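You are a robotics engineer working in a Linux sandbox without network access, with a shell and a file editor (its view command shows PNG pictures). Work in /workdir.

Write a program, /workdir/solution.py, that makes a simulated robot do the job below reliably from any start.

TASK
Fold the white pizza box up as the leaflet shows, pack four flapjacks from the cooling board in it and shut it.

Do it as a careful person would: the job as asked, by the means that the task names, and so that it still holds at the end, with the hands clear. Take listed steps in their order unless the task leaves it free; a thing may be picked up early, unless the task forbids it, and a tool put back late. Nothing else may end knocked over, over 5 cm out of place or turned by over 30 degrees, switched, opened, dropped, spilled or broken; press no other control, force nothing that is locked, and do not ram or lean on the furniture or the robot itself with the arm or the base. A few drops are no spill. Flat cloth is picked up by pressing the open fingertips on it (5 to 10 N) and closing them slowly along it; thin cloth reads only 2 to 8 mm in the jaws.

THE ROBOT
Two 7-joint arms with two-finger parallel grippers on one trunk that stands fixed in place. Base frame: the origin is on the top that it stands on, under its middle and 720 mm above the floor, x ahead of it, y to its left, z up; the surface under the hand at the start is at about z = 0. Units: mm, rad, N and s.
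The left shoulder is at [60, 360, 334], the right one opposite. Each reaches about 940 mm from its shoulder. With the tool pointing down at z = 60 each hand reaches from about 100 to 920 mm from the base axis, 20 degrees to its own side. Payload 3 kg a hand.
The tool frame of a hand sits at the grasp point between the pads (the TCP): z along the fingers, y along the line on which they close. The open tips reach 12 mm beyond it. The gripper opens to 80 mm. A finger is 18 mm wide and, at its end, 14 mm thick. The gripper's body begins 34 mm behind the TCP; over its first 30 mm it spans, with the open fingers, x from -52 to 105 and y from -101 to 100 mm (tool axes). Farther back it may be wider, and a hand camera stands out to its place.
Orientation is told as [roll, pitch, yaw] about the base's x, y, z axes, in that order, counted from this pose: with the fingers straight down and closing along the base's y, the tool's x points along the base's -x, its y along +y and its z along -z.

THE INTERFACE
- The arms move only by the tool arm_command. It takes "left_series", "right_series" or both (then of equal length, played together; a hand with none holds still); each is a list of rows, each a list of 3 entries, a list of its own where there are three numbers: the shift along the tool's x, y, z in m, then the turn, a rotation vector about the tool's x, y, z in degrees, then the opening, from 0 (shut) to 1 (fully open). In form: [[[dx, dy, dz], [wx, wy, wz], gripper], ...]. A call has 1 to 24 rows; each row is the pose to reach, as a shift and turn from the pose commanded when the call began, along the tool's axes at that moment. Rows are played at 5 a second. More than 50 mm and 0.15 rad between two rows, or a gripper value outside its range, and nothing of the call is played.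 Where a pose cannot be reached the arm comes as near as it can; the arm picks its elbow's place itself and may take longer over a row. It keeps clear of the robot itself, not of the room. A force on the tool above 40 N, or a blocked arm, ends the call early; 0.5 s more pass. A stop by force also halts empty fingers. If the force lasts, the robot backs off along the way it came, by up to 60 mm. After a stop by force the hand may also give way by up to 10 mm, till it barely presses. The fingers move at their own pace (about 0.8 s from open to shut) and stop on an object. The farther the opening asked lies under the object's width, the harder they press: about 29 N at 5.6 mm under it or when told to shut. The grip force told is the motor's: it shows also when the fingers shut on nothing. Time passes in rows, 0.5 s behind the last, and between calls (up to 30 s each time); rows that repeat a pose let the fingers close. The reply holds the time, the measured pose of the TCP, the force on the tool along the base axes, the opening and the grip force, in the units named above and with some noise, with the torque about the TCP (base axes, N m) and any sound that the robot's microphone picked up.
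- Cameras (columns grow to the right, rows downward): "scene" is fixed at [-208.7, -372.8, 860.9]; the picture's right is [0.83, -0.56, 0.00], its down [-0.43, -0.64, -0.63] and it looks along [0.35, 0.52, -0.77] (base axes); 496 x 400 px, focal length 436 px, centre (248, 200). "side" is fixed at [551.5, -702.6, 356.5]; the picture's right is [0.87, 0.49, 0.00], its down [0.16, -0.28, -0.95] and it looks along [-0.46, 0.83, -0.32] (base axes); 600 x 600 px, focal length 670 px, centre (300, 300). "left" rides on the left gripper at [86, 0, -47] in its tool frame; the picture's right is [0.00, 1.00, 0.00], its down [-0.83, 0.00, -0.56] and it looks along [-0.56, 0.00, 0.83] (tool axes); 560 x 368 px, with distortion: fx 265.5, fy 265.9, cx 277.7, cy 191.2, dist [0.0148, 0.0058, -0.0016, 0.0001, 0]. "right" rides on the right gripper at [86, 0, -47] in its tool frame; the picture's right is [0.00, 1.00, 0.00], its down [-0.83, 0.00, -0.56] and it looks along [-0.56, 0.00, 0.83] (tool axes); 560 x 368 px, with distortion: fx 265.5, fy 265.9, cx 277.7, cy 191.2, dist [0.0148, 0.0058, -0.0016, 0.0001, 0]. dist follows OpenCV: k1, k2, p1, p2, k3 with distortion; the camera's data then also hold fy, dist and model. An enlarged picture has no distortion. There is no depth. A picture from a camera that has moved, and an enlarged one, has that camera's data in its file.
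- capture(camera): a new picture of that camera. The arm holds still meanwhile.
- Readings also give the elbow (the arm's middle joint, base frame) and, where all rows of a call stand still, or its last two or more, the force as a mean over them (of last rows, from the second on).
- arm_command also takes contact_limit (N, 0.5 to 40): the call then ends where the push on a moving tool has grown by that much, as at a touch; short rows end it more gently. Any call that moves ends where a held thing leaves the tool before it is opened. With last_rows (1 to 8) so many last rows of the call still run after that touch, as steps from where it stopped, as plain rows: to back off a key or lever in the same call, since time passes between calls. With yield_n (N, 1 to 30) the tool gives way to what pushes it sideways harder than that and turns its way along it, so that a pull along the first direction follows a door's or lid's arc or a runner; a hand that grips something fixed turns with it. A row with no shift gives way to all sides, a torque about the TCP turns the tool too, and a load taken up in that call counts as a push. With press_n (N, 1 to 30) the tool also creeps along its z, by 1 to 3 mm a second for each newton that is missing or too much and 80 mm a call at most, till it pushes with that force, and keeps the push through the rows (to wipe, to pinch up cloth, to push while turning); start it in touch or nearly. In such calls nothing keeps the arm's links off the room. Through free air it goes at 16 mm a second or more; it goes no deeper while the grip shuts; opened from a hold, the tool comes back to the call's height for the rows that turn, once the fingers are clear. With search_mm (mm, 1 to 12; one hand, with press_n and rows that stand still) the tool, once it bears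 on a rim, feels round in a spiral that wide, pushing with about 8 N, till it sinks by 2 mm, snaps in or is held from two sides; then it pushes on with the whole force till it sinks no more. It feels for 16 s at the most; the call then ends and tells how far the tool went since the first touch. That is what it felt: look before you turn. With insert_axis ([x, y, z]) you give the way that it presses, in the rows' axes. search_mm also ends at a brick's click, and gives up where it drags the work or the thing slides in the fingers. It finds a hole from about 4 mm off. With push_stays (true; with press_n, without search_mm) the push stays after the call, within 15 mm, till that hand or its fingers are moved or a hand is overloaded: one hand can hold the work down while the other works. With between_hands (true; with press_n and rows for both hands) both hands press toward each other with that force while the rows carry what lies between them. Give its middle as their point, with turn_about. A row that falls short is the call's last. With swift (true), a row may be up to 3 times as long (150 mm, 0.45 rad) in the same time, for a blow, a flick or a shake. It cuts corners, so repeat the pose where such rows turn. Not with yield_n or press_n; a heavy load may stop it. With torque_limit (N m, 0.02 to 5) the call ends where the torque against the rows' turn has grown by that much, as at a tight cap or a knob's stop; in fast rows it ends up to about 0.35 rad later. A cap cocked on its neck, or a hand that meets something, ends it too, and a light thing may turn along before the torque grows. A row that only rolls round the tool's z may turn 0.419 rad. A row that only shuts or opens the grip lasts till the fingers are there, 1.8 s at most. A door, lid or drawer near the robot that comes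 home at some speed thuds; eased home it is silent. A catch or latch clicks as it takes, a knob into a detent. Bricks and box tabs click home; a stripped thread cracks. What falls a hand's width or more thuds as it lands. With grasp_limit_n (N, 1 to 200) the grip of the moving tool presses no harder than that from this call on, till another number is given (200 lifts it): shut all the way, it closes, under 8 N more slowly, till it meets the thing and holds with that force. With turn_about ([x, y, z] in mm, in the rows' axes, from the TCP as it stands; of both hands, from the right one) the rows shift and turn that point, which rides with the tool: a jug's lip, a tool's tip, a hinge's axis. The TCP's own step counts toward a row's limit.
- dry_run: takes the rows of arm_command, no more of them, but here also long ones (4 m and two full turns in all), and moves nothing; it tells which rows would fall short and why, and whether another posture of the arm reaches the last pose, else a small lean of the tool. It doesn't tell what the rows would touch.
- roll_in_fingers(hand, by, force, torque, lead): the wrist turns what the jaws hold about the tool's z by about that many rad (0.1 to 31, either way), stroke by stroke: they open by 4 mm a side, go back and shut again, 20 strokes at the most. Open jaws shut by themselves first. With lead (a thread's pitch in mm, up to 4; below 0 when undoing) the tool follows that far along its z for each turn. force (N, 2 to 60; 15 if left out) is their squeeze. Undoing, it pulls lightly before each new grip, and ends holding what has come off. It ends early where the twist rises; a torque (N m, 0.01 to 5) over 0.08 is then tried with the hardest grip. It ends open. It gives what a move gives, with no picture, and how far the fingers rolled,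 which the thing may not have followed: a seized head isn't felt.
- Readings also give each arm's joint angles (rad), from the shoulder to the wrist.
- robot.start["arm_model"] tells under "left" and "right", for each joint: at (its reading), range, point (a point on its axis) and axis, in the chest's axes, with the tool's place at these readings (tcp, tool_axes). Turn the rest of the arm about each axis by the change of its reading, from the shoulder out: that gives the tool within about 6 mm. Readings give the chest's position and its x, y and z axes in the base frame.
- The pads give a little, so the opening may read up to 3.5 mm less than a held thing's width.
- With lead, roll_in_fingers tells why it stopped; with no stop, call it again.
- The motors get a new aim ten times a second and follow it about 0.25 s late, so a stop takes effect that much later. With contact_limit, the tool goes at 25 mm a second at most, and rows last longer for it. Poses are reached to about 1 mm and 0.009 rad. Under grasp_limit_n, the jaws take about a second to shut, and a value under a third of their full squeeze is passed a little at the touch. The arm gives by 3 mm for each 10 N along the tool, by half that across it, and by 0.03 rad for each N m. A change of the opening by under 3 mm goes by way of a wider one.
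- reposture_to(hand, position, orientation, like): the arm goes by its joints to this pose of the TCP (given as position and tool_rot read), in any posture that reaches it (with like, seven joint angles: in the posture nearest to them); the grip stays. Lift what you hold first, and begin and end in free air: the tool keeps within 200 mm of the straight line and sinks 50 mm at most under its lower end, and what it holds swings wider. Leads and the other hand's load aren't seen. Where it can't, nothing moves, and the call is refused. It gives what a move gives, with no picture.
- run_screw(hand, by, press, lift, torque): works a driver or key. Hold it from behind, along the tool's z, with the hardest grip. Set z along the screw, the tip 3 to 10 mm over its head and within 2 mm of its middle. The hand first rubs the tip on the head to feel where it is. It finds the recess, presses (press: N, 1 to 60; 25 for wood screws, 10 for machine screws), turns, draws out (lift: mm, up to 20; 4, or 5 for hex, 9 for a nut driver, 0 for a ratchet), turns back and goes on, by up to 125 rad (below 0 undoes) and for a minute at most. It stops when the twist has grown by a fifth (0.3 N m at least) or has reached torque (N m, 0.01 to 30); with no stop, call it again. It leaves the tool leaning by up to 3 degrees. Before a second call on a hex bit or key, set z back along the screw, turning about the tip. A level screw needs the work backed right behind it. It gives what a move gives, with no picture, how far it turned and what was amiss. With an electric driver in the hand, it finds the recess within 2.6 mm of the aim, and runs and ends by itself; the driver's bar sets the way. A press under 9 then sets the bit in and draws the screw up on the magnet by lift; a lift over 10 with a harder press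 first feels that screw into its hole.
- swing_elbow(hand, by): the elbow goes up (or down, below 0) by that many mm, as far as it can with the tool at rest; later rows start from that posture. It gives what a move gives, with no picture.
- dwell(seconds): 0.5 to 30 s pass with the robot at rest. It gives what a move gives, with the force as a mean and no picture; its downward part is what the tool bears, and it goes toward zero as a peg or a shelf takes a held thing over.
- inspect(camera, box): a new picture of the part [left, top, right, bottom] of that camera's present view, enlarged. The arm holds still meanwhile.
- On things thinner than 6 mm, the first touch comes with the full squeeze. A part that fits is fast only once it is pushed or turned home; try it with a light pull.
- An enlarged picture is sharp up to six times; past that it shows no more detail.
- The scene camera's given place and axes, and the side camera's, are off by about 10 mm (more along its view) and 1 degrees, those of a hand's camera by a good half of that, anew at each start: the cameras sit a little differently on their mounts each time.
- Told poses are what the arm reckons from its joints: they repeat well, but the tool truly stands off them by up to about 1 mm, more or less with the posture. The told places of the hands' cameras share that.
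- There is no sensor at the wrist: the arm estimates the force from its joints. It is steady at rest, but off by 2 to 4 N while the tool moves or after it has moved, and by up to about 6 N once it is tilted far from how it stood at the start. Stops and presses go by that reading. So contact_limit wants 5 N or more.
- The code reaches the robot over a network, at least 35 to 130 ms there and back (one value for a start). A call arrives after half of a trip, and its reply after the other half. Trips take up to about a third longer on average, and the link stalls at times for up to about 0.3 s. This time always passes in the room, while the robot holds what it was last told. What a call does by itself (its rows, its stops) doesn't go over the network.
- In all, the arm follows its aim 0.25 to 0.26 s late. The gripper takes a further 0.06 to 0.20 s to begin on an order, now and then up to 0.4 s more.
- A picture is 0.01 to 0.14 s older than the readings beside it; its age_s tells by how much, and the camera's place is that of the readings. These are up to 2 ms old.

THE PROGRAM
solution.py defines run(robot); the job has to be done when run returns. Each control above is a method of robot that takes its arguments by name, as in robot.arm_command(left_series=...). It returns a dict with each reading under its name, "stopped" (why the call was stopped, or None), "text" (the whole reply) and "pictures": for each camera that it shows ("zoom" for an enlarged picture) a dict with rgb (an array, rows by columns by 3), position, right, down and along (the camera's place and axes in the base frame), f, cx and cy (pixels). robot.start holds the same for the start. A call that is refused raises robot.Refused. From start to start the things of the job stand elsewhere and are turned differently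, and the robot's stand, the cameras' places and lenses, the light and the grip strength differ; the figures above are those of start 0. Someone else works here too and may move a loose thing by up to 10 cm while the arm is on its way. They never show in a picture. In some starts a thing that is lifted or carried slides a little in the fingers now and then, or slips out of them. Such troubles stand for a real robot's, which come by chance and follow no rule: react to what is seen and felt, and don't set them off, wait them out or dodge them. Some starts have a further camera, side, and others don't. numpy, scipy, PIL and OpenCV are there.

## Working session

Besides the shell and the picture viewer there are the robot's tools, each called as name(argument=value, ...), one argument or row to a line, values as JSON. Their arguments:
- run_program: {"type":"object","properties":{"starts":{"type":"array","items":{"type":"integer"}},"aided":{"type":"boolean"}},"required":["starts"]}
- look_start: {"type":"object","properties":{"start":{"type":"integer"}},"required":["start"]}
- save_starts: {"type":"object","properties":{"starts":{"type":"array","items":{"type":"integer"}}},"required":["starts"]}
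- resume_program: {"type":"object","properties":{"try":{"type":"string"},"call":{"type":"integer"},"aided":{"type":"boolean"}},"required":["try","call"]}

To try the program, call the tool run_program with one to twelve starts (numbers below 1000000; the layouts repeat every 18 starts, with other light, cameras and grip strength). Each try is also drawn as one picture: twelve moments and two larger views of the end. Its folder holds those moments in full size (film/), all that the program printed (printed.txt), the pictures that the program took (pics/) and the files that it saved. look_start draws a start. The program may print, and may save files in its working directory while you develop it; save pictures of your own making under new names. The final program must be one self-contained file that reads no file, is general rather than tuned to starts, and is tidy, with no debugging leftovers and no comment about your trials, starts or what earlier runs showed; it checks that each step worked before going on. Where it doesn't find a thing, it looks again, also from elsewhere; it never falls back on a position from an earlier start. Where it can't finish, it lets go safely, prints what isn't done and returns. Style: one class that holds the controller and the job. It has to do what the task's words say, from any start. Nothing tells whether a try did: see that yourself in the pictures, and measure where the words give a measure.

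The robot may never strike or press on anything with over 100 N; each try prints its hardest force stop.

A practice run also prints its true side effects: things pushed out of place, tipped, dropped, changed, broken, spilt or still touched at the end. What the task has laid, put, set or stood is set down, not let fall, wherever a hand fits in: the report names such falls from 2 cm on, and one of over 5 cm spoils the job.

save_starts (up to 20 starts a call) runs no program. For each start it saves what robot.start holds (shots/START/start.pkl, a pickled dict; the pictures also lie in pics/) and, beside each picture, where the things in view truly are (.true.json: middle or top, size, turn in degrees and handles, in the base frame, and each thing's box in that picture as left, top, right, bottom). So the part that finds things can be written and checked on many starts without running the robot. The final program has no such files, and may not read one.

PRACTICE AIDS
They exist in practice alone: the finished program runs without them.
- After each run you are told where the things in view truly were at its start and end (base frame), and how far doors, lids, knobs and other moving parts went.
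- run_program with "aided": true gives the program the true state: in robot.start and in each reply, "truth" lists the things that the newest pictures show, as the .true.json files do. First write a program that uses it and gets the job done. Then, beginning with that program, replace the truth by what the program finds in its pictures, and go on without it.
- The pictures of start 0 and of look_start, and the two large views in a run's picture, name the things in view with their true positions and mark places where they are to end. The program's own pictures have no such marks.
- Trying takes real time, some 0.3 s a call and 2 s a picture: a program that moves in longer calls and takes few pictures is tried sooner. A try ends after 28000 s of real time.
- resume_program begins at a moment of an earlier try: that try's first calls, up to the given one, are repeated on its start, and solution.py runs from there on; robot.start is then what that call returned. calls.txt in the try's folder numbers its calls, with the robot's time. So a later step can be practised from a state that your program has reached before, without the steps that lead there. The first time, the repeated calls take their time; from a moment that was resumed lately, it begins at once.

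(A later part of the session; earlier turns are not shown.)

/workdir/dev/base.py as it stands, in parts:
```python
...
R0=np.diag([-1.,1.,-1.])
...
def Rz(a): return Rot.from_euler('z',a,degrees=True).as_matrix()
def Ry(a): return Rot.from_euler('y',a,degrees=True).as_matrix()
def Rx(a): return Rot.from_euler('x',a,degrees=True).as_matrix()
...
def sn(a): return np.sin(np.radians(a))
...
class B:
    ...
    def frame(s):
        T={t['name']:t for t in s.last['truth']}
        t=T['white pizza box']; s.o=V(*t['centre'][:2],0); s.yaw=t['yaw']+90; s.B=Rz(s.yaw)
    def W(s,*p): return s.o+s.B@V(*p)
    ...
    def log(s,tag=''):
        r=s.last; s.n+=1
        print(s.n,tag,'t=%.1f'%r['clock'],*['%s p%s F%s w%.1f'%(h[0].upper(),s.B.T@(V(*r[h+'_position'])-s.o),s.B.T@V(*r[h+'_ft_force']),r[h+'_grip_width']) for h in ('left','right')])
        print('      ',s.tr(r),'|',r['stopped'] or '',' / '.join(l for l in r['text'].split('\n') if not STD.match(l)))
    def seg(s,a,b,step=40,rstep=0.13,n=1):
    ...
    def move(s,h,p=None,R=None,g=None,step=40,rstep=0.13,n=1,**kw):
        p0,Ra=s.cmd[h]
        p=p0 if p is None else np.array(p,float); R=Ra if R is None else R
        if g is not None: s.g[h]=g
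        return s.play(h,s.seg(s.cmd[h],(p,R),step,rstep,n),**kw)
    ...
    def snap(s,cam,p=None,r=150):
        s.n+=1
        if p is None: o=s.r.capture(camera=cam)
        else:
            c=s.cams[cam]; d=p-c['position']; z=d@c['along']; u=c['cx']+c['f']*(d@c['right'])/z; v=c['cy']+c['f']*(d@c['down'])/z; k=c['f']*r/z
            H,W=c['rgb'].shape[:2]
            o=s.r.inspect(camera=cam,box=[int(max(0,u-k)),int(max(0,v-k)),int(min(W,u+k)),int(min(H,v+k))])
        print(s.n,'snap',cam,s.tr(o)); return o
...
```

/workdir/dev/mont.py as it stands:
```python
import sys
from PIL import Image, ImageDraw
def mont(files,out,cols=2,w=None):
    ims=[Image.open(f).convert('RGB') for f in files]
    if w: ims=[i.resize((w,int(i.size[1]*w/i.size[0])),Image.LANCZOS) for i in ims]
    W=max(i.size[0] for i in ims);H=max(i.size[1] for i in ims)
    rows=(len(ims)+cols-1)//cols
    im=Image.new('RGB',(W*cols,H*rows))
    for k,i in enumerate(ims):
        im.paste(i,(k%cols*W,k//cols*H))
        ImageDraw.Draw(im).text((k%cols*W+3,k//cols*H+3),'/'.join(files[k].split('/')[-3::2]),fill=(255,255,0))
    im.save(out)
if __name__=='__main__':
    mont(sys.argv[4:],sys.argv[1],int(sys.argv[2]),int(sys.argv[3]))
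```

run_program(
  starts=[0],
  aided=true,
)

```text
start 0: the program ran to its end; ended at 30 s after 18 calls; force stops 1, the hardest at 40 N; side effects: none; picture: runs/005_start0/film.png
truly, at the start (base frame, mm): white pizza box middle [159.0, -129.0, 2.0], turned -95.0 degrees; flapjack middle [98.0, 226.0, 19.0], turned -84.0 degrees; white pizza box inside top [160.0, -129.0, 3.0], turned -95.0 degrees; flapjack middle [98.0, 134.0, 19.0], turned -87.0 degrees; flapjack middle [202.0, 134.0, 19.0], turned -83.0 degrees; flapjack middle [202.0, 226.0, 19.0], turned -91.0 degrees; leaflet middle [471.0, 299.0, 133.0], turned -87.0 degrees; white pizza box left lid wing middle [365.0, -62.0, 2.0], turned to 0.0 degrees (shut 90.0, open 0.0); white pizza box lid flap middle [445.0, -156.0, 2.0], turned to 0.0 degrees (shut 90.0, open 0.0); white pizza box lid middle [354.0, -147.0, 2.0], turned to 0.0 degrees (shut 90.0, open 0.0); white pizza box left back ear middle [267.0, -43.0, 2.0], turned to 0.0 degrees (shut 90.0, open 0.0); white pizza box back wall middle [259.0, -138.0, 2.0], turned to -0.0 degrees (shut 90.0, open 0.0); white pizza box right lid wing middle [349.0, -234.0, 2.0], turned to 0.0 degrees (shut 90.0, open 0.0); white pizza box left side middle [168.0, -33.0, 2.0], turned to 0.0 degrees (shut 90.0, open 0.0); cooling board middle [150.0, 180.0, 4.0], turned -90.0 degrees; white pizza box right back ear middle [249.0, -233.0, 2.0], turned to 0.0 degrees (shut 90.0, open 0.0)
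truly, at the end (base frame, mm): white pizza box middle [163.0, -130.0, 2.0], turned -95.0 degrees; flapjack middle [98.0, 226.0, 19.0], turned -84.0 degrees; white pizza box inside top [165.0, -130.0, 3.0], turned -95.0 degrees; flapjack middle [98.0, 134.0, 19.0], turned -87.0 degrees; flapjack middle [202.0, 134.0, 19.0], turned -83.0 degrees; flapjack middle [202.0, 226.0, 19.0], turned -91.0 degrees; white pizza box right back ear middle [254.0, -234.0, 2.0], turned to 0.4 degrees (shut 90.0, open 0.0); white pizza box back wall middle [263.0, -140.0, 2.0], turned to 0.0 degrees (shut 90.0, open 0.0); white pizza box right side middle [154.0, -225.0, 2.0], turned to 0.3 degrees (shut 90.0, open 0.0); white pizza box right lid wing middle [353.0, -235.0, 2.0], turned to -0.0 degrees (shut 90.0, open 0.0); white pizza box lid middle [358.0, -149.0, 2.0], turned to -0.0 degrees (shut 90.0, open 0.0); white pizza box left side middle [172.0, -35.0, 2.0], turned to 0.2 degrees (shut 90.0, open 0.0); white pizza box left back ear middle [272.0, -45.0, 2.0], turned to 0.3 degrees (shut 90.0, open 0.0); white pizza box left front ear middle [71.0, -26.0, 2.0], turned to -0.0 degrees (shut 90.0, open 0.0); white pizza box left lid wing middle [369.0, -63.0, 2.0], turned to 0.0 degrees (shut 90.0, open 0.0); white pizza box right front ear middle [53.0, -215.0, 2.0], turned to -0.0 degrees (shut 90.0, open 0.0)
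truly, parts that move: white pizza box left lid wing turns from 90 (shut) to 0 (open) degrees: 0 at the start, 0 to 0 on the way, 0 at the end; white pizza box lid flap turns from 90 (shut) to 0 (open) degrees: 0 at the start, 0 to 0 on the way, 0 at the end; white pizza box lid turns from 90 (shut) to 0 (open) degrees: 0 at the start, -0.1 to 0 on the way, -0 at the end; white pizza box left back ear turns from 90 (shut) to 0 (open) degrees: 0 at the start, 0 to 0.3 on the way, 0.3 at the end; white pizza box back wall turns from 90 (shut) to 0 (open) degrees: -0 at the start, -0 to 0.1 on the way, 0 at the end; white pizza box right lid wing turns from 90 (shut) to 0 (open) degrees: 0 at the start, 0 to 0 on the way, -0 at the end; white pizza box left side turns from 90 (shut) to 0 (open) degrees: 0 at the start, 0 to 0.2 on the way, 0.2 at the end; white pizza box right back ear turns from 90 (shut) to 0 (open) degrees: 0 at the start, 0 to 0.4 on the way, 0.4 at the end
```

```bash
cd /workdir && cat > dev/last.sh <<'E'
#!/bin/bash
# show last run: log + montage
d=$(ls -d runs/* | tail -1); echo $d; sed 's/ *$//' $d/printed.txt | cut -c1-${3:-330}
f=$(ls $d/pics/*.png | grep -v /000_); [ -n "$f" ] && python3 dev/mont.py /tmp/a.png ${1:-3} ${2:-0} $f
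E
chmod +x dev/last.sh; dev/last.sh
```

```text
runs/005_start0
1 left  t=1.6 L p[ 98.1 489.  399.4] F[ 0.4  0.2 -2.2] w80.0 R p[307.5 200.2 244.9] F[ 0.7  0.3 -0.3] w80.0
       BOX [159.0, -129.0, 2.0] y-95.0 t0 bw=-0 l=0 lbe=0 lf=0 llw=0 ls=0 rbe=0 rlw=0 |
2 left  t=4.8 L p[ 42.  333.4 299.9] F[ 0.3  1.4 -0.9] w80.0 R p[307.5 200.2 245. ] F[1.1 1.2 0. ] w80.0
       BOX [159.0, -129.0, 2.0] y-95.0 t0 bw=-0 l=0 lbe=0 lf=0 lfe=0 llw=0 ls=0 rlw=0 |
3 right  t=7.1 L p[ 42.2 333.7 299.9] F[1.2 1.6 0.1] w80.0 R p[ 60.1   0.1 249.5] F[1.9 0.9 1.1] w80.0
       BOX [159.0, -129.0, 2.0] y-95.0 t0 bw=-0 fw=-0 l=0 lbe=0 llw=0 ls=0 rbe=0 rlw=0 rs=0 |
4 snap right BOX [159.0, -129.0, 2.0] y-95.0 t0 bw=-0 fw=-0 l=0 lbe=0 llw=0 ls=0 rbe=0 rlw=0 rs=0
5 right  t=9.2 L p[ 42.2 334.1 299.9] F[0.7 1.  0.8] w80.0 R p[59.8  0.4 25.4] F[ 0.6 -0.   0.3] w80.0
       BOX [159.0, -129.0, 2.0] y-95.0 t0 bw=-0 fw=-0 l=0 lbe=0 llw=0 ls=0 rbe=0 rlw=0 rs=0 wt=0 |
6 right  t=11.3 L p[ 42.3 333.8 299.9] F[0.9 0.6 0.9] w80.0 R p[59.9  0.5 15.3] F[-0.   0.2 -0.6] w80.0
       BOX [159.0, -129.0, 2.0] y-95.0 t0 bw=0 fw=-0 l=-0 lbe=0 llw=0 ls=0 rbe=0 rlw=-0 rs=0 wt=-0 | stopped in row 7 (right hand): the force on the tool changed by as much as was asked; the commanded pose now lies on the row's line, as far along as the tool got stopped in row 7 (right hand): the force on the tool changed by as 
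7 right  t=12.7 L p[ 42.3 333.7 299.9] F[1.  0.6 0.5] w80.0 R p[59.9  0.5 15.1] F[-0.6  0.9  5.2] w80.0
       BOX [159.0, -129.0, 2.0] y-95.0 t0 bw=0 fw=-0 l=-0 lbe=0 llw=0 ls=0 rbe=0 rlw=-0 rs=0 wt=-0 |  left_mean force: [0.97, 0.53, 0.69] / right_mean force: [-0.84, 0.46, 5.01]
8 right  t=14.0 L p[ 42.3 333.8 299.9] F[ 0.2  0.7 -0.9] w80.0 R p[75.4  1.9 14.9] F[ 0.4  0.2 -1.5] w80.0
       BOX [163.0, -130.0, 2.0] y-95.0 t0 bw=0.1 fw=0.1 l=-0.1 lbe=0.3 llw=0 ls=0.2 rbe=0.4 rlw=-0 rs=0.3 wt=-0 | stopped in row 4 (right hand): the force on the tool passed its limit at 40 N (the readings are from after the stop); the commanded pose is now the measured one stops so far: 1, the hardest at 40 N / stopped in row 4
9 right  t=15.4 L p[ 42.3 333.7 299.9] F[-0.1 -0.1 -0.6] w80.0 R p[200.5  17.1  81.2] F[0.2 1.1 0.1] w80.0
       BOX [163.0, -130.0, 2.0] y-95.0 t0 bw=0 l=-0 lbe=0.3 lf=0 llw=0 ls=0.2 rbe=0.4 rlw=-0 rs=0.3 |  stops so far: 1, the hardest at 40 N
10 right  t=19.2 L p[ 38.1 334.4 299.9] F[-0.4  1.3 -1.4] w80.0 R p[ 94.4 -58.7  80.1] F[ 0.7 -0.  -0.8] w0.0
       BOX [163.0, -130.0, 2.0] y-95.0 t0 bw=0 l=-0 lbe=0.3 lf=0 llw=0 ls=0.2 rbe=0.4 rfe=-0 rlw=-0 rs=0.3 |  right hand out of reach, approached as far as the arm can: row 7 (row 7: joint 4 at its end (1 is at the shoulder); short by 15.0 mm and 0.087 rad) / stops so far: 1, the hardest at 40 N
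11 left  t=21.4 L p[  8.8 116.5 184. ] F[ 1.5  1.5 -0.8] w64.0 R p[ 94.4 -58.8  80.1] F[ 0.2  0.8 -1.1] w0.0
       BOX [163.0, -130.0, 2.0] y-95.0 t0 bw=0 l=-0 lbe=0.3 lfe=-0 llw=0 ls=0.2 rbe=0.4 rfe=-0 rlw=-0 rs=0.3 |  left hand out of reach, approached as far as the arm can: row 8 (row 8: the arm would meet the other arm; short by 39.0 mm and 0.035 rad) / stops so far: 1, the hardest at 40 N
12 left  t=22.3 L p[  8.6 116.  182.7] F[ 0.8  1.2 -1.3] w64.0 R p[ 94.4 -58.7  80.1] F[ 0.4  0.5 -1.4] w0.0
       BOX [163.0, -130.0, 2.0] y-95.0 t0 bw=0 l=-0 lbe=0.3 lfe=-0 llw=0 ls=0.2 rbe=0.4 rfe=-0 rlw=-0 rs=0.3 |  left hand out of reach, approached as far as the arm can: row 1 (row 1: the arm would meet the other arm; short by 33.0 mm and 0.0 rad) / stops so far: 1, the hardest at 40 N
13 left  t=23.5 L p[  8.1 114.8 181.2] F[ 1.5  0.2 -0.8] w64.0 R p[ 94.4 -58.7  80.1] F[ 0.5  0.7 -1.3] w0.0
       BOX [163.0, -130.0, 2.0] y-95.0 t0 bw=0 l=-0 lbe=0.3 lfe=-0 llw=0 ls=0.2 rbe=0.4 rfe=-0 rlw=-0 rs=0.3 |  left hand out of reach, approached as far as the arm can: row 3 (row 3: the arm would meet the other arm; short by 5.0 mm and 0.0 rad) / stops so far: 1, the hardest at 40 N
14 left  t=25.1 L p[  8.7 110.8 160.6] F[ 0.1 -0.4 -0.1] w64.0 R p[ 94.4 -58.7  80.1] F[ 0.5  0.5 -0.8] w0.0
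       BOX [163.0, -130.0, 2.0] y-95.0 t0 bw=0 l=-0 lbe=0.3 lfe=-0 llw=0 ls=0.2 rbe=0.4 rfe=-0 rlw=-0 rs=0.3 |  left_mean force: [0.71, -0.25, -0.21] / left_still pressing with: 12 / right_mean force: [0.6, 0.43, -1.0] / stops so far: 1, the hardest at 40 N
15 right  t=26.6 L p[  8.5 108.8 147.5] F[ 0.7  1.4 -0.1] w64.0 R p[ 92.6 -60.3  77.9] F[ 0.2  1.4 -0.6] w0.0
       BOX [163.0, -130.0, 2.0] y-95.0 t0 bw=0 fw=0.1 l=-0 lbe=0.3 lfe=-0 llw=0 ls=0.2 rbe=0.4 rlw=-0 rs=0.3 |  left_still pressing with: 12 / right hand out of reach, approached as far as the arm can: row 1 (row 1: joint 4 at its end (1 is at the shoulder); short by 30.0 mm and 0.0 rad) / stops so far: 1, the hardest at 40 N
16 right  t=28.2 L p[  8.1 108.6 146.9] F[ 0.9  1.4 -0.5] w64.0 R p[ 91.1 -60.6  75.7] F[ 2.2  1.8 -2.6] w0.0
       BOX [163.0, -130.0, 2.0] y-95.0 t0 bw=0 l=-0 lbe=0.3 lfe=-0 llw=0 ls=0.2 rbe=0.4 rfe=-0 rlw=-0 rs=0.3 |  left_still pressing with: 12 / right hand out of reach, approached as far as the arm can: row 5 (row 5: joint 4 at its end (1 is at the shoulder); short by 3.0 mm and 0.0 rad) / stops so far: 1, the hardest at 40 N
17 dwell t=29.8 L p[  8.1 108.6 146.8] F[ 0.8  1.2 -0.3] w64.0 R p[ 91.  -60.6  75.7] F[ 2.2  1.7 -2.7] w0.0
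       BOX [163.0, -130.0, 2.0] y-95.0 t0 bw=0 l=-0 lbe=0.3 lfe=-0 llw=0 ls=0.2 rbe=0.4 rfe=-0 rlw=-0 rs=0.3 |  left_mean force: [0.9, 1.32, -0.43] / left_still pressing with: 12 / right_mean force: [2.27, 1.53, -2.55] / stops so far: 1, the hardest at 40 N
18 snap side BOX [163.0, -130.0, 2.0] y-95.0 t0 bw=0 l=-0 lbe=0.3 lfe=-0 llw=0 ls=0.2 rbe=0.4 rfe=-0 rlw=-0 rs=0.3
```

View /tmp/a.png

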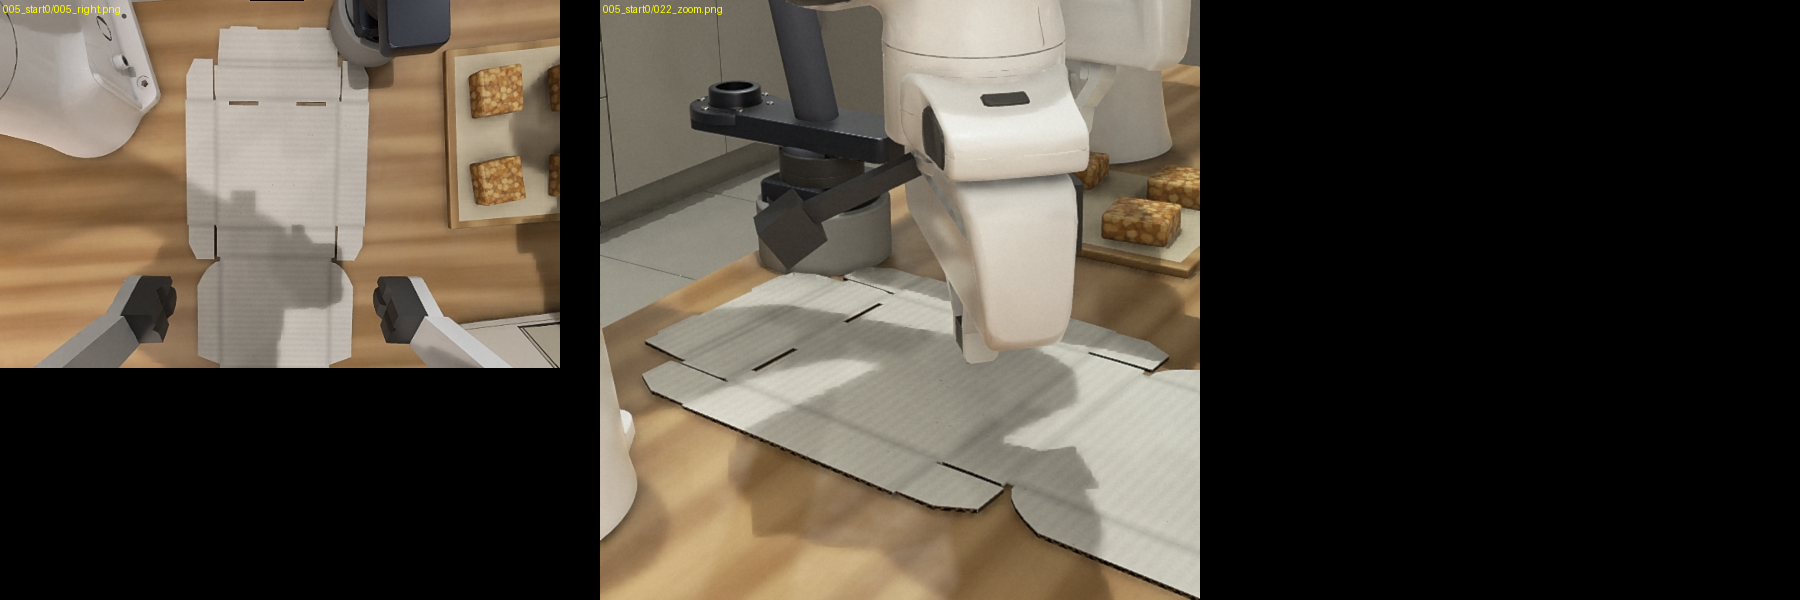

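```bash
cd /workdir && sed -i "s/'|',r\['stopped'\] or '',/'|',/" dev/base.py && cat dev/base.py > solution.py; cat >> solution.py <<'E'
def run(robot):
    b=B(robot); b.cams=robot.start['pictures']
    b.move('right',b.W(60,0,250),b.B@R0)
    b.move('right',b.W(60,0,25),b.B@R0)
    b.move('right',b.W(60,0,10),step=2,contact_limit=5)
    b.move('right',n=4,press_n=4)
    for d,st in ((3,1),(3,1),(6,1),(10,2),(20,4),(30,6),(40,10)):
        b.move('right',b.cmd['right'][0]+[d,0,0],step=st)
    b.move('right',b.cmd['right'][0]+[0,0,50])
    print(' '*3000)
E
```

```text
(no output)
```

run_program(
  starts=[17,0],
  aided=true,
)

```text
start 17: the program ran to its end; ended at 20 s after 12 calls; force stops 1, the hardest at 40 N; side effects: none; picture: runs/006_start17/film.png
truly, at the start (base frame, mm): white pizza box middle [223.0, -135.0, 2.0], turned -89.0 degrees; flapjack middle [202.0, 134.0, 19.0], turned -83.0 degrees; white pizza box inside top [225.0, -135.0, 3.0], turned -89.0 degrees; flapjack middle [98.0, 134.0, 19.0], turned -87.0 degrees; flapjack middle [98.0, 226.0, 19.0], turned -84.0 degrees; flapjack middle [202.0, 226.0, 19.0], turned -91.0 degrees; leaflet middle [457.0, 317.0, 133.0], turned -97.0 degrees; white pizza box lid flap middle [510.0, -130.0, 2.0], turned to 0.0 degrees (shut 90.0, open 0.0); white pizza box lid middle [419.0, -132.0, 2.0], turned to 0.0 degrees (shut 90.0, open 0.0); white pizza box right lid wing middle [423.0, -218.0, 2.0], turned to 0.0 degrees (shut 90.0, open 0.0); white pizza box left lid wing middle [421.0, -46.0, 2.0], turned to 0.0 degrees (shut 90.0, open 0.0); white pizza box back wall middle [324.0, -133.0, 2.0], turned to -0.0 degrees (shut 90.0, open 0.0); white pizza box right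 back ear middle [324.0, -229.0, 2.0], turned to 0.0 degrees (shut 90.0, open 0.0); white pizza box left back ear middle [321.0, -38.0, 2.0], turned to 0.0 degrees (shut 90.0, open 0.0)
truly, at the end (base frame, mm): white pizza box middle [248.0, -136.0, 2.0], turned -89.0 degrees; flapjack middle [202.0, 134.0, 19.0], turned -83.0 degrees; white pizza box inside top [250.0, -136.0, 3.0], turned -89.0 degrees; flapjack middle [98.0, 134.0, 19.0], turned -87.0 degrees; flapjack middle [98.0, 226.0, 19.0], turned -84.0 degrees; flapjack middle [202.0, 226.0, 19.0], turned -91.0 degrees; white pizza box back wall middle [349.0, -133.0, 2.0], turned to -0.0 degrees (shut 90.0, open 0.0); white pizza box lid middle [445.0, -131.0, 2.0], turned to 0.0 degrees (shut 90.0, open 0.0); white pizza box right back ear middle [350.0, -229.0, 2.0], turned to 0.2 degrees (shut 90.0, open 0.0); white pizza box left back ear middle [346.0, -38.0, 2.0], turned to 0.2 degrees (shut 90.0, open 0.0); white pizza box right lid wing middle [449.0, -218.0, 2.0], turned to 0.2 degrees (shut 90.0, open 0.0); white pizza box left lid wing middle [445.0, -45.0, 2.0], turned to 0.2 degrees (shut 90.0, open 0.0); white pizza box right side middle [250.0, -231.0, 2.0], turned to 0.2 degrees (shut 90.0, open 0.0); white pizza box left side middle [246.0, -40.0, 2.0], turned to 0.2 degrees (shut 90.0, open 0.0); white pizza box lid flap middle [536.0, -129.0, 2.0], turned to 0.0 degrees (shut 90.0, open 0.0); leaflet middle [457.0, 317.0, 133.0], turned -97.0 degrees
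truly, parts that move: white pizza box lid flap turns from 90 (shut) to 0 (open) degrees: 0 at the start, 0 to 0 on the way, 0 at the end; white pizza box lid turns from 90 (shut) to 0 (open) degrees: 0 at the start, 0 to 0 on the way, 0 at the end; white pizza box right lid wing turns from 90 (shut) to 0 (open) degrees: 0 at the start, 0 to 0.2 on the way, 0.2 at the end; white pizza box left lid wing turns from 90 (shut) to 0 (open) degrees: 0 at the start, 0 to 0.2 on the way, 0.2 at the end; white pizza box back wall turns from 90 (shut) to 0 (open) degrees: -0 at the start, -0 to 0.1 on the way, -0 at the end; white pizza box right back ear turns from 90 (shut) to 0 (open) degrees: 0 at the start, 0 to 0.2 on the way, 0.2 at the end; white pizza box left back ear turns from 90 (shut) to 0 (open) degrees: 0 at the start, 0 to 0.2 on the way, 0.2 at the end; white pizza box left side turns from 90 (shut) to 0 (open) degrees: 0 at the start, 0 to 0.2 on the way, 0.2 at the end

start 0: the program ran to its end; ended at 20 s after 12 calls; force stops 1, the hardest at 40 N; side effects: none; picture: runs/006_start0/film.png
truly, at the start (base frame, mm): white pizza box middle [159.0, -129.0, 2.0], turned -95.0 degrees; flapjack middle [98.0, 226.0, 19.0], turned -84.0 degrees; white pizza box inside top [160.0, -129.0, 3.0], turned -95.0 degrees; flapjack middle [98.0, 134.0, 19.0], turned -87.0 degrees; flapjack middle [202.0, 134.0, 19.0], turned -83.0 degrees; flapjack middle [202.0, 226.0, 19.0], turned -91.0 degrees; leaflet middle [471.0, 299.0, 133.0], turned -87.0 degrees; white pizza box left lid wing middle [365.0, -62.0, 2.0], turned to 0.0 degrees (shut 90.0, open 0.0); white pizza box lid flap middle [445.0, -156.0, 2.0], turned to 0.0 degrees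 (shut 90.0, open 0.0); white pizza box lid middle [354.0, -147.0, 2.0], turned to 0.0 degrees (shut 90.0, open 0.0); white pizza box left back ear middle [267.0, -43.0, 2.0], turned to 0.0 degrees (shut 90.0, open 0.0); white pizza box back wall middle [259.0, -138.0, 2.0], turned to -0.0 degrees (shut 90.0, open 0.0); white pizza box right lid wing middle [349.0, -234.0, 2.0], turned to 0.0 degrees (shut 90.0, open 0.0); white pizza box left side middle [168.0, -33.0, 2.0], turned to 0.0 degrees (shut 90.0, open 0.0); cooling board middle [150.0, 180.0, 4.0], turned -90.0 degrees; white pizza box right back ear middle [249.0, -233.0, 2.0], turned to 0.0 degrees (shut 90.0, open 0.0)
truly, at the end (base frame, mm): white pizza box middle [195.0, -130.0, 2.0], turned -96.0 degrees; flapjack middle [98.0, 226.0, 19.0], turned -84.0 degrees; white pizza box inside top [197.0, -130.0, 3.0], turned -96.0 degrees; flapjack middle [98.0, 134.0, 19.0], turned -87.0 degrees; flapjack middle [202.0, 134.0, 19.0], turned -83.0 degrees; flapjack middle [202.0, 226.0, 19.0], turned -91.0 degrees; white pizza box back wall middle [295.0, -140.0, 2.0], turned to -0.0 degrees (shut 90.0, open 0.0); white pizza box lid middle [390.0, -149.0, 2.0], turned to 0.0 degrees (shut 90.0, open 0.0); white pizza box left back ear middle [304.0, -45.0, 2.0], turned to 0.2 degrees (shut 90.0, open 0.0); white pizza box right back ear middle [285.0, -234.0, 2.0], turned to 0.2 degrees (shut 90.0, open 0.0); white pizza box left lid wing middle [401.0, -64.0, 2.0], turned to 0.1 degrees (shut 90.0, open 0.0); white pizza box right lid wing middle [384.0, -235.0, 2.0], turned to 0.1 degrees (shut 90.0, open 0.0); white pizza box left side middle [205.0, -34.0, 2.0], turned to 0.1 degrees (shut 90.0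, open 0.0); white pizza box right side middle [185.0, -225.0, 2.0], turned to 0.2 degrees (shut 90.0, open 0.0); white pizza box lid flap middle [481.0, -158.0, 2.0], turned to 0.0 degrees (shut 90.0, open 0.0); white pizza box front wall middle [95.0, -119.0, 2.0], turned to 0.0 degrees (shut 90.0, open 0.0)
truly, parts that move: white pizza box left lid wing turns from 90 (shut) to 0 (open) degrees: 0 at the start, 0 to 0.1 on the way, 0.1 at the end; white pizza box lid flap turns from 90 (shut) to 0 (open) degrees: 0 at the start, 0 to 0 on the way, 0 at the end; white pizza box lid turns from 90 (shut) to 0 (open) degrees: 0 at the start, 0 to 0 on the way, 0 at the end; white pizza box left back ear turns from 90 (shut) to 0 (open) degrees: 0 at the start, 0 to 0.2 on the way, 0.2 at the end; white pizza box back wall turns from 90 (shut) to 0 (open) degrees: -0 at the start, -0 to -0 on the way, -0 at the end; white pizza box right lid wing turns from 90 (shut) to 0 (open) degrees: 0 at the start, 0 to 0.1 on the way, 0.1 at the end; white pizza box left side turns from 90 (shut) to 0 (open) degrees: 0 at the start, 0 to 0.1 on the way, 0.1 at the end; white pizza box right back ear turns from 90 (shut) to 0 (open) degrees: 0 at the start, 0 to 0.2 on the way, 0.2 at the end
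```

```bash
cd /workdir && for d in $(ls -d runs/* | tail -2); do sed 's/ *$//; s/L p.*R p/R p/' $d/printed.txt | cut -c1-250; done
```

```text
1 right  t=2.4 R p[ 59.6  -0.2 249.6] F[ 1.2  0.9 -0.7] w80.0
       BOX [159.0, -129.0, 2.0] y-95.0 t0 bw=-0 fw=-0 l=0 lbe=0 llw=0 ls=0 rbe=0 rlw=0 rs=0 |
2 right  t=4.8 R p[59.9 -0.2 24.7] F[0.8 2.  0.4] w80.0
       BOX [159.0, -129.0, 2.0] y-95.0 t0 bw=-0 fw=-0 l=0 lbe=0 llw=0 ls=0 rbe=0 rlw=0 rs=0 wt=0 |
3 right  t=6.9 R p[59.3  0.2 15.2] F[0.5 1.5 1.2] w80.0
       BOX [159.0, -129.0, 2.0] y-95.0 t0 bw=0 fw=-0 l=-0 lbe=0 llw=0 ls=0 rbe=0 rlw=0 rs=0 wt=-0 | stopped in row 7 (right hand): the force on the tool changed by as much as was asked; the commanded pose now lies on the row's line, as far along as t
4 right  t=8.3 R p[59.4  0.1 15.1] F[0.2 1.3 4.5] w80.0
       BOX [159.0, -129.0, 2.0] y-95.0 t0 bw=0 fw=-0 l=-0 lbe=0 llw=0 ls=0 rbe=0 rlw=0 rs=0 wt=-0 | left_mean force: [1.2, 1.73, -0.28] / right_mean force: [0.36, 1.45, 4.06]
5 right  t=9.6 R p[62.6  0.1 15.2] F[-0.5  0.8  4.2] w80.0
       BOX [161.0, -129.0, 2.0] y-95.0 t0 bw=0 fw=-0 l=-0 lbe=0 llw=0 ls=0 rbe=0 rlw=0 rs=0 wt=-0 |
6 right  t=10.8 R p[65.6  0.7 15.1] F[-2.1  1.1  3.9] w80.0
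       BOX [163.0, -129.0, 2.0] y-95.0 t0 bw=0 fw=-0 l=-0 lbe=0.1 llw=0 ls=0.1 rbe=0.1 rlw=0 rs=0 wt=-0 |
7 right  t=12.6 R p[71.9  1.1 15.2] F[-2.5 -0.5  2.7] w80.0
       BOX [167.0, -129.0, 2.0] y-95.0 t0 bw=0 fw=0 l=-0 lbe=0.1 llw=0 ls=0.1 rbe=0.1 rlw=0 rs=0.1 wt=-0 |
8 right  t=14.3 R p[81.4  2.3 15.2] F[-1.6  1.7  3. ] w79.8
       BOX [172.0, -129.0, 2.0] y-95.0 t0 bw=0 fw=-0 l=-0 lbe=0.1 llw=0 ls=0.1 rbe=0.1 rlw=0 rs=0.1 wt=-0 |
9 right  t=15.9 R p[101.8   3.5  15.1] F[-0.6  1.2  4.4] w80.0
       BOX [180.0, -129.0, 2.0] y-95.0 t0 bw=0 fw=0 l=-0 lbe=0.1 llw=0 ls=0.1 rbe=0.1 rlw=0 rs=0.2 wt=-0 |
10 right  t=17.5 R p[131.2   6.1  15. ] F[-4.1 -0.3  3.3] w80.0
       BOX [189.0, -130.0, 2.0] y-96.0 t0 bw=-0 fw=0 l=0 lbe=0.2 lf=0 llw=0.1 ls=0.1 rbe=0.1 rlw=0.1 rs=0.2 |
11 right  t=18.7 R p[147.5   7.2  15. ] F[ 1.1  0.6 -0.3] w80.0
       BOX [195.0, -130.0, 2.0] y-96.0 t0 bw=-0 fw=0 l=0 lbe=0.2 lf=0 llw=0.1 ls=0.1 rbe=0.2 rlw=0.1 rs=0.2 | stops so far: 1, the hardest at 40 N / stopped in row 3 (right hand): the force on the tool passed its limit at 40 N (the readings are from 
12 right  t=19.8 R p[147.4   7.   64.8] F[ 1.   1.4 -1.7] w80.0
       BOX [195.0, -130.0, 2.0] y-96.0 t0 bw=-0 fw=0 l=0 lbe=0.2 lf=0 llw=0.1 ls=0.1 rbe=0.2 rlw=0.1 rs=0.2 | stops so far: 1, the hardest at 40 N

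1 right  t=2.9 R p[ 60.7   0.2 250.6] F[-0.9 -1.6 -0.6] w80.0
       BOX [223.0, -135.0, 2.0] y-89.0 t0 bw=-0 fw=-0 l=0 lbe=0 llw=0 ls=0 rbe=0 rlw=0 rs=0 |
2 right  t=5.5 R p[59.6 -0.1 24.6] F[-0.9  0.1 -0.3] w80.0
       BOX [223.0, -135.0, 2.0] y-89.0 t0 bw=-0 fw=-0 l=0 lbe=0 llw=0 ls=0 rbe=0 rlw=0 rs=0 wt=0 |
3 right  t=7.4 R p[59.4 -0.3 15.3] F[-1.1  3.4  0.4] w80.0
       BOX [223.0, -135.0, 2.0] y-89.0 t0 bw=0 fw=-0 l=-0 lbe=0 llw=-0 ls=0 rbe=0 rlw=0 rs=0 wt=-0 | stopped in row 7 (right hand): the force on the tool changed by as much as was asked; the commanded pose now lies on the row's line, as far along as 
4 right  t=8.8 R p[59.4 -0.3 15.2] F[-2.2  2.6  3.9] w80.0
       BOX [223.0, -135.0, 2.0] y-89.0 t0 bw=0 fw=-0 l=-0 lbe=0 llw=-0 ls=0 rbe=0 rlw=0 rs=0 wt=-0 | left_mean force: [0.2, 0.23, 0.67] / right_mean force: [-2.09, 2.38, 3.79]
5 right  t=9.9 R p[62.2 -0.5 15.3] F[-4.5  3.2  4.9] w80.0
       BOX [225.0, -135.0, 2.0] y-89.0 t0 bw=0 fw=-0 l=-0 lbe=0 llw=-0 ls=0 rbe=0.1 rlw=0 rs=0 wt=-0 |
6 right  t=11.1 R p[65.2 -0.3 15.2] F[-4.3  2.4  4. ] w80.0
       BOX [227.0, -135.0, 2.0] y-89.0 t0 bw=0 fw=-0 l=-0 lbe=0 llw=-0 ls=0 rbe=0.1 rlw=0 rs=0.1 wt=-0 |
7 right  t=12.8 R p[71.4 -0.4 15.2] F[-5.4  0.6  4.9] w80.0
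       BOX [230.0, -135.0, 2.0] y-89.0 t0 bw=0 fw=0 l=-0 lbe=0 llw=0 ls=0 rbe=0.1 rlw=0 rs=0.1 wt=-0 |
8 right  t=14.4 R p[81.5 -0.2 14.9] F[-5.1 -2.8  4.6] w80.0
       BOX [235.0, -135.0, 2.0] y-89.0 t0 bw=0 fw=0 l=-0 lbe=0.1 llw=0 ls=0 rbe=0.1 rlw=0 rs=0.1 wt=-0 |
9 right  t=15.9 R p[102.   -1.1  15.1] F[-4.  -0.8 10.4] w80.0
       BOX [238.0, -135.0, 2.0] y-89.0 t0 bw=0.1 fw=0.1 l=-0 lbe=0.1 lf=0 llw=0 ls=0.1 rbe=0.2 rlw=0 rs=0.2 |
10 right  t=17.5 R p[132.1  -1.4  15.3] F[-2.3  0.7 -1.4] w80.0
       BOX [245.0, -136.0, 2.0] y-89.0 t0 bw=-0 l=0 lbe=0.2 lf=0 llw=0 ls=0.1 rbe=0.2 rlw=0 rs=0.2 |
11 right  t=18.7 R p[149.8  -1.9  15.1] F[-0.1  0.3 -1.2] w80.0
       BOX [248.0, -136.0, 2.0] y-89.0 t0 bw=-0 l=0 lbe=0.2 lf=0 llw=0.2 ls=0.2 rbe=0.2 rlw=0.2 rs=0.2 | stops so far: 1, the hardest at 40 N / stopped in row 4 (right hand): the force on the tool passed its limit at 40 N (the readings are from after
12 right  t=19.6 R p[149.6  -1.3  65.3] F[-1.8  0.1 -1.4] w80.0
       BOX [248.0, -136.0, 2.0] y-89.0 t0 bw=-0 l=0 lbe=0.2 lf=0 llw=0.2 ls=0.2 rbe=0.2 rlw=0.2 rs=0.2 | stops so far: 1, the hardest at 40 N
```

```bash
cd /workdir && cat dev/base.py > solution.py; cat >> solution.py <<'E'
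def run(robot):
    b=B(robot); b.cams=robot.start['pictures']
    b.move('right',b.W(60,0,250),b.B@R0)
    for pit,g in ((-30,1),(-10,1),(0,0),(0,1)):
        b.frame()
        b.move('right',b.W(30,0,25),b.B@Ry(-pit)@R0,g=g)
        b.move('right',b.W(30,0,8),step=2,contact_limit=5)
        b.move('right',n=4,press_n=4)
        for d,st in ((20,1),(20,2)):
            b.move('right',b.cmd['right'][0]+[d,0,0],step=st)
        b.move('right',b.cmd['right'][0]+[0,0,30])
    b.frame()
    for rx,ry in ((0,0),(5,0),(10,0),(20,0),(0,5),(0,10),(0,20),(0,30),(0,40)):
        b.move('right',[400,-300,22],Rx(rx)@Ry(ry)@R0,g=1,tag=str((rx,ry)))if rx==0 else b.move('right',[400,-300,22+54*sn(rx)],Rx(rx)@Ry(ry)@R0,g=1,tag=str((rx,ry)))
        b.move('right',[400,-300,8],step=2,contact_limit=5)
        b.move('right',n=4,press_n=4); print(b.last['right_tool_rot'])
        b.move('right',[400,-300,50])
    b.move('right',b.W(55,0,120),b.B@Rz(90)@R0)
    b.move('right',b.W(55,0,60),b.B@Ry(10)@Rz(180)@R0)
    b.move('left',[300,350,400],R0)
    b.move('left',[230,200,300],R0)
    b.move('left',b.W(-65,85,150),b.B@Ry(-10)@R0)
    b.move('left',b.W(-65,85,30))
    b.snap('side',b.W(0,0,80),220)
    print(' '*3000)
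E
```

```text
(no output)
```

run_program(
  starts=[7],
  aided=true,
)

```text
start 7: the program ran to its end; ended at 110 s after 68 calls; force stops 1, the hardest at 40 N; side effects: none; picture: runs/007_start7/film.png
truly, at the start (base frame, mm): white pizza box middle [180.0, -126.0, 2.0], turned -82.0 degrees; flapjack middle [98.0, 226.0, 19.0], turned -84.0 degrees; white pizza box inside top [182.0, -126.0, 3.0], turned -82.0 degrees; flapjack middle [202.0, 226.0, 19.0], turned -91.0 degrees; flapjack middle [202.0, 134.0, 19.0], turned -83.0 degrees; flapjack middle [98.0, 134.0, 19.0], turned -87.0 degrees; white pizza box left lid wing middle [366.0, -14.0, 2.0], turned to 0.0 degrees (shut 90.0, open 0.0); leaflet middle [441.0, 305.0, 133.0], turned -93.0 degrees; white pizza box lid flap middle [465.0, -88.0, 2.0], turned to 0.0 degrees (shut 90.0, open 0.0); white pizza box left back ear middle [267.0, -18.0, 2.0], turned to 0.0 degrees (shut 90.0, open 0.0); white pizza box lid middle [375.0, -100.0, 2.0], turned to 0.0 degrees (shut 90.0, open 0.0); white pizza box back wall middle [280.0, -113.0, 2.0], turned to -0.0 degrees (shut 90.0, open 0.0); white pizza box right lid wing middle [389.0, -185.0, 2.0], turned to 0.0 degrees (shut 90.0, open 0.0); white pizza box left side middle [168.0, -31.0, 2.0], turned to 0.0 degrees (shut 90.0, open 0.0); cooling board middle [150.0, 180.0, 4.0], turned -90.0 degrees; white pizza box right back ear middle [292.0, -207.0, 2.0], turned to 0.0 degrees (shut 90.0, open 0.0)
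truly, at the end (base frame, mm): white pizza box middle [274.0, -126.0, 2.0], turned -81.0 degrees; flapjack middle [98.0, 226.0, 19.0], turned -84.0 degrees; white pizza box inside top [276.0, -126.0, 3.0], turned -81.0 degrees; flapjack middle [202.0, 226.0, 19.0], turned -91.0 degrees; flapjack middle [202.0, 134.0, 19.0], turned -83.0 degrees; flapjack middle [98.0, 134.0, 19.0], turned -87.0 degrees; white pizza box back wall middle [374.0, -110.0, 2.0], turned to 0.0 degrees (shut 90.0, open 0.0); white pizza box left back ear middle [358.0, -16.0, 2.0], turned to 0.1 degrees (shut 90.0, open 0.0); white pizza box right back ear middle [388.0, -204.0, 2.0], turned to 0.1 degrees (shut 90.0, open 0.0); white pizza box left side middle [259.0, -31.0, 2.0], turned to 0.1 degrees (shut 90.0, open 0.0); white pizza box right side middle [289.0, -220.0, 2.0], turned to 0.1 degrees (shut 90.0, open 0.0); white pizza box lid middle [468.0, -95.0, 2.0], turned to -0.0 degrees (shut 90.0, open 0.0); white pizza box front wall middle [175.0, -142.0, 2.0], turned to 0.0 degrees (shut 90.0, open 0.0); white pizza box left lid wing middle [457.0, -10.0, 2.0], turned to 0.0 degrees (shut 90.0, open 0.0); white pizza box right lid wing middle [484.0, -180.0, 2.0], turned to 0.0 degrees (shut 90.0, open 0.0); white pizza box wall top middle [153.0, -145.0, 2.0], turned to -0.0 degrees (shut 90.0, open 0.0)
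truly, parts that move: white pizza box left lid wing turns from 90 (shut) to 0 (open) degrees: 0 at the start, 0 to 0 on the way, 0 at the end; white pizza box lid flap turns from 90 (shut) to 0 (open) degrees: 0 at the start, 0 to 0 on the way, 0 at the end; white pizza box left back ear turns from 90 (shut) to 0 (open) degrees: 0 at the start, 0 to 0.1 on the way, 0.1 at the end; white pizza box lid turns from 90 (shut) to 0 (open) degrees: 0 at the start, 0 to 0 on the way, -0 at the end; white pizza box back wall turns from 90 (shut) to 0 (open) degrees: -0 at the start, -0 to -0 on the way, 0 at the end; white pizza box right lid wing turns from 90 (shut) to 0 (open) degrees: 0 at the start, 0 to 0 on the way, 0 at the end; white pizza box left side turns from 90 (shut) to 0 (open) degrees: 0 at the start, 0 to 0.1 on the way, 0.1 at the end; white pizza box right back ear turns from 90 (shut) to 0 (open) degrees: 0 at the start, 0 to 0.1 on the way, 0.1 at the end
```

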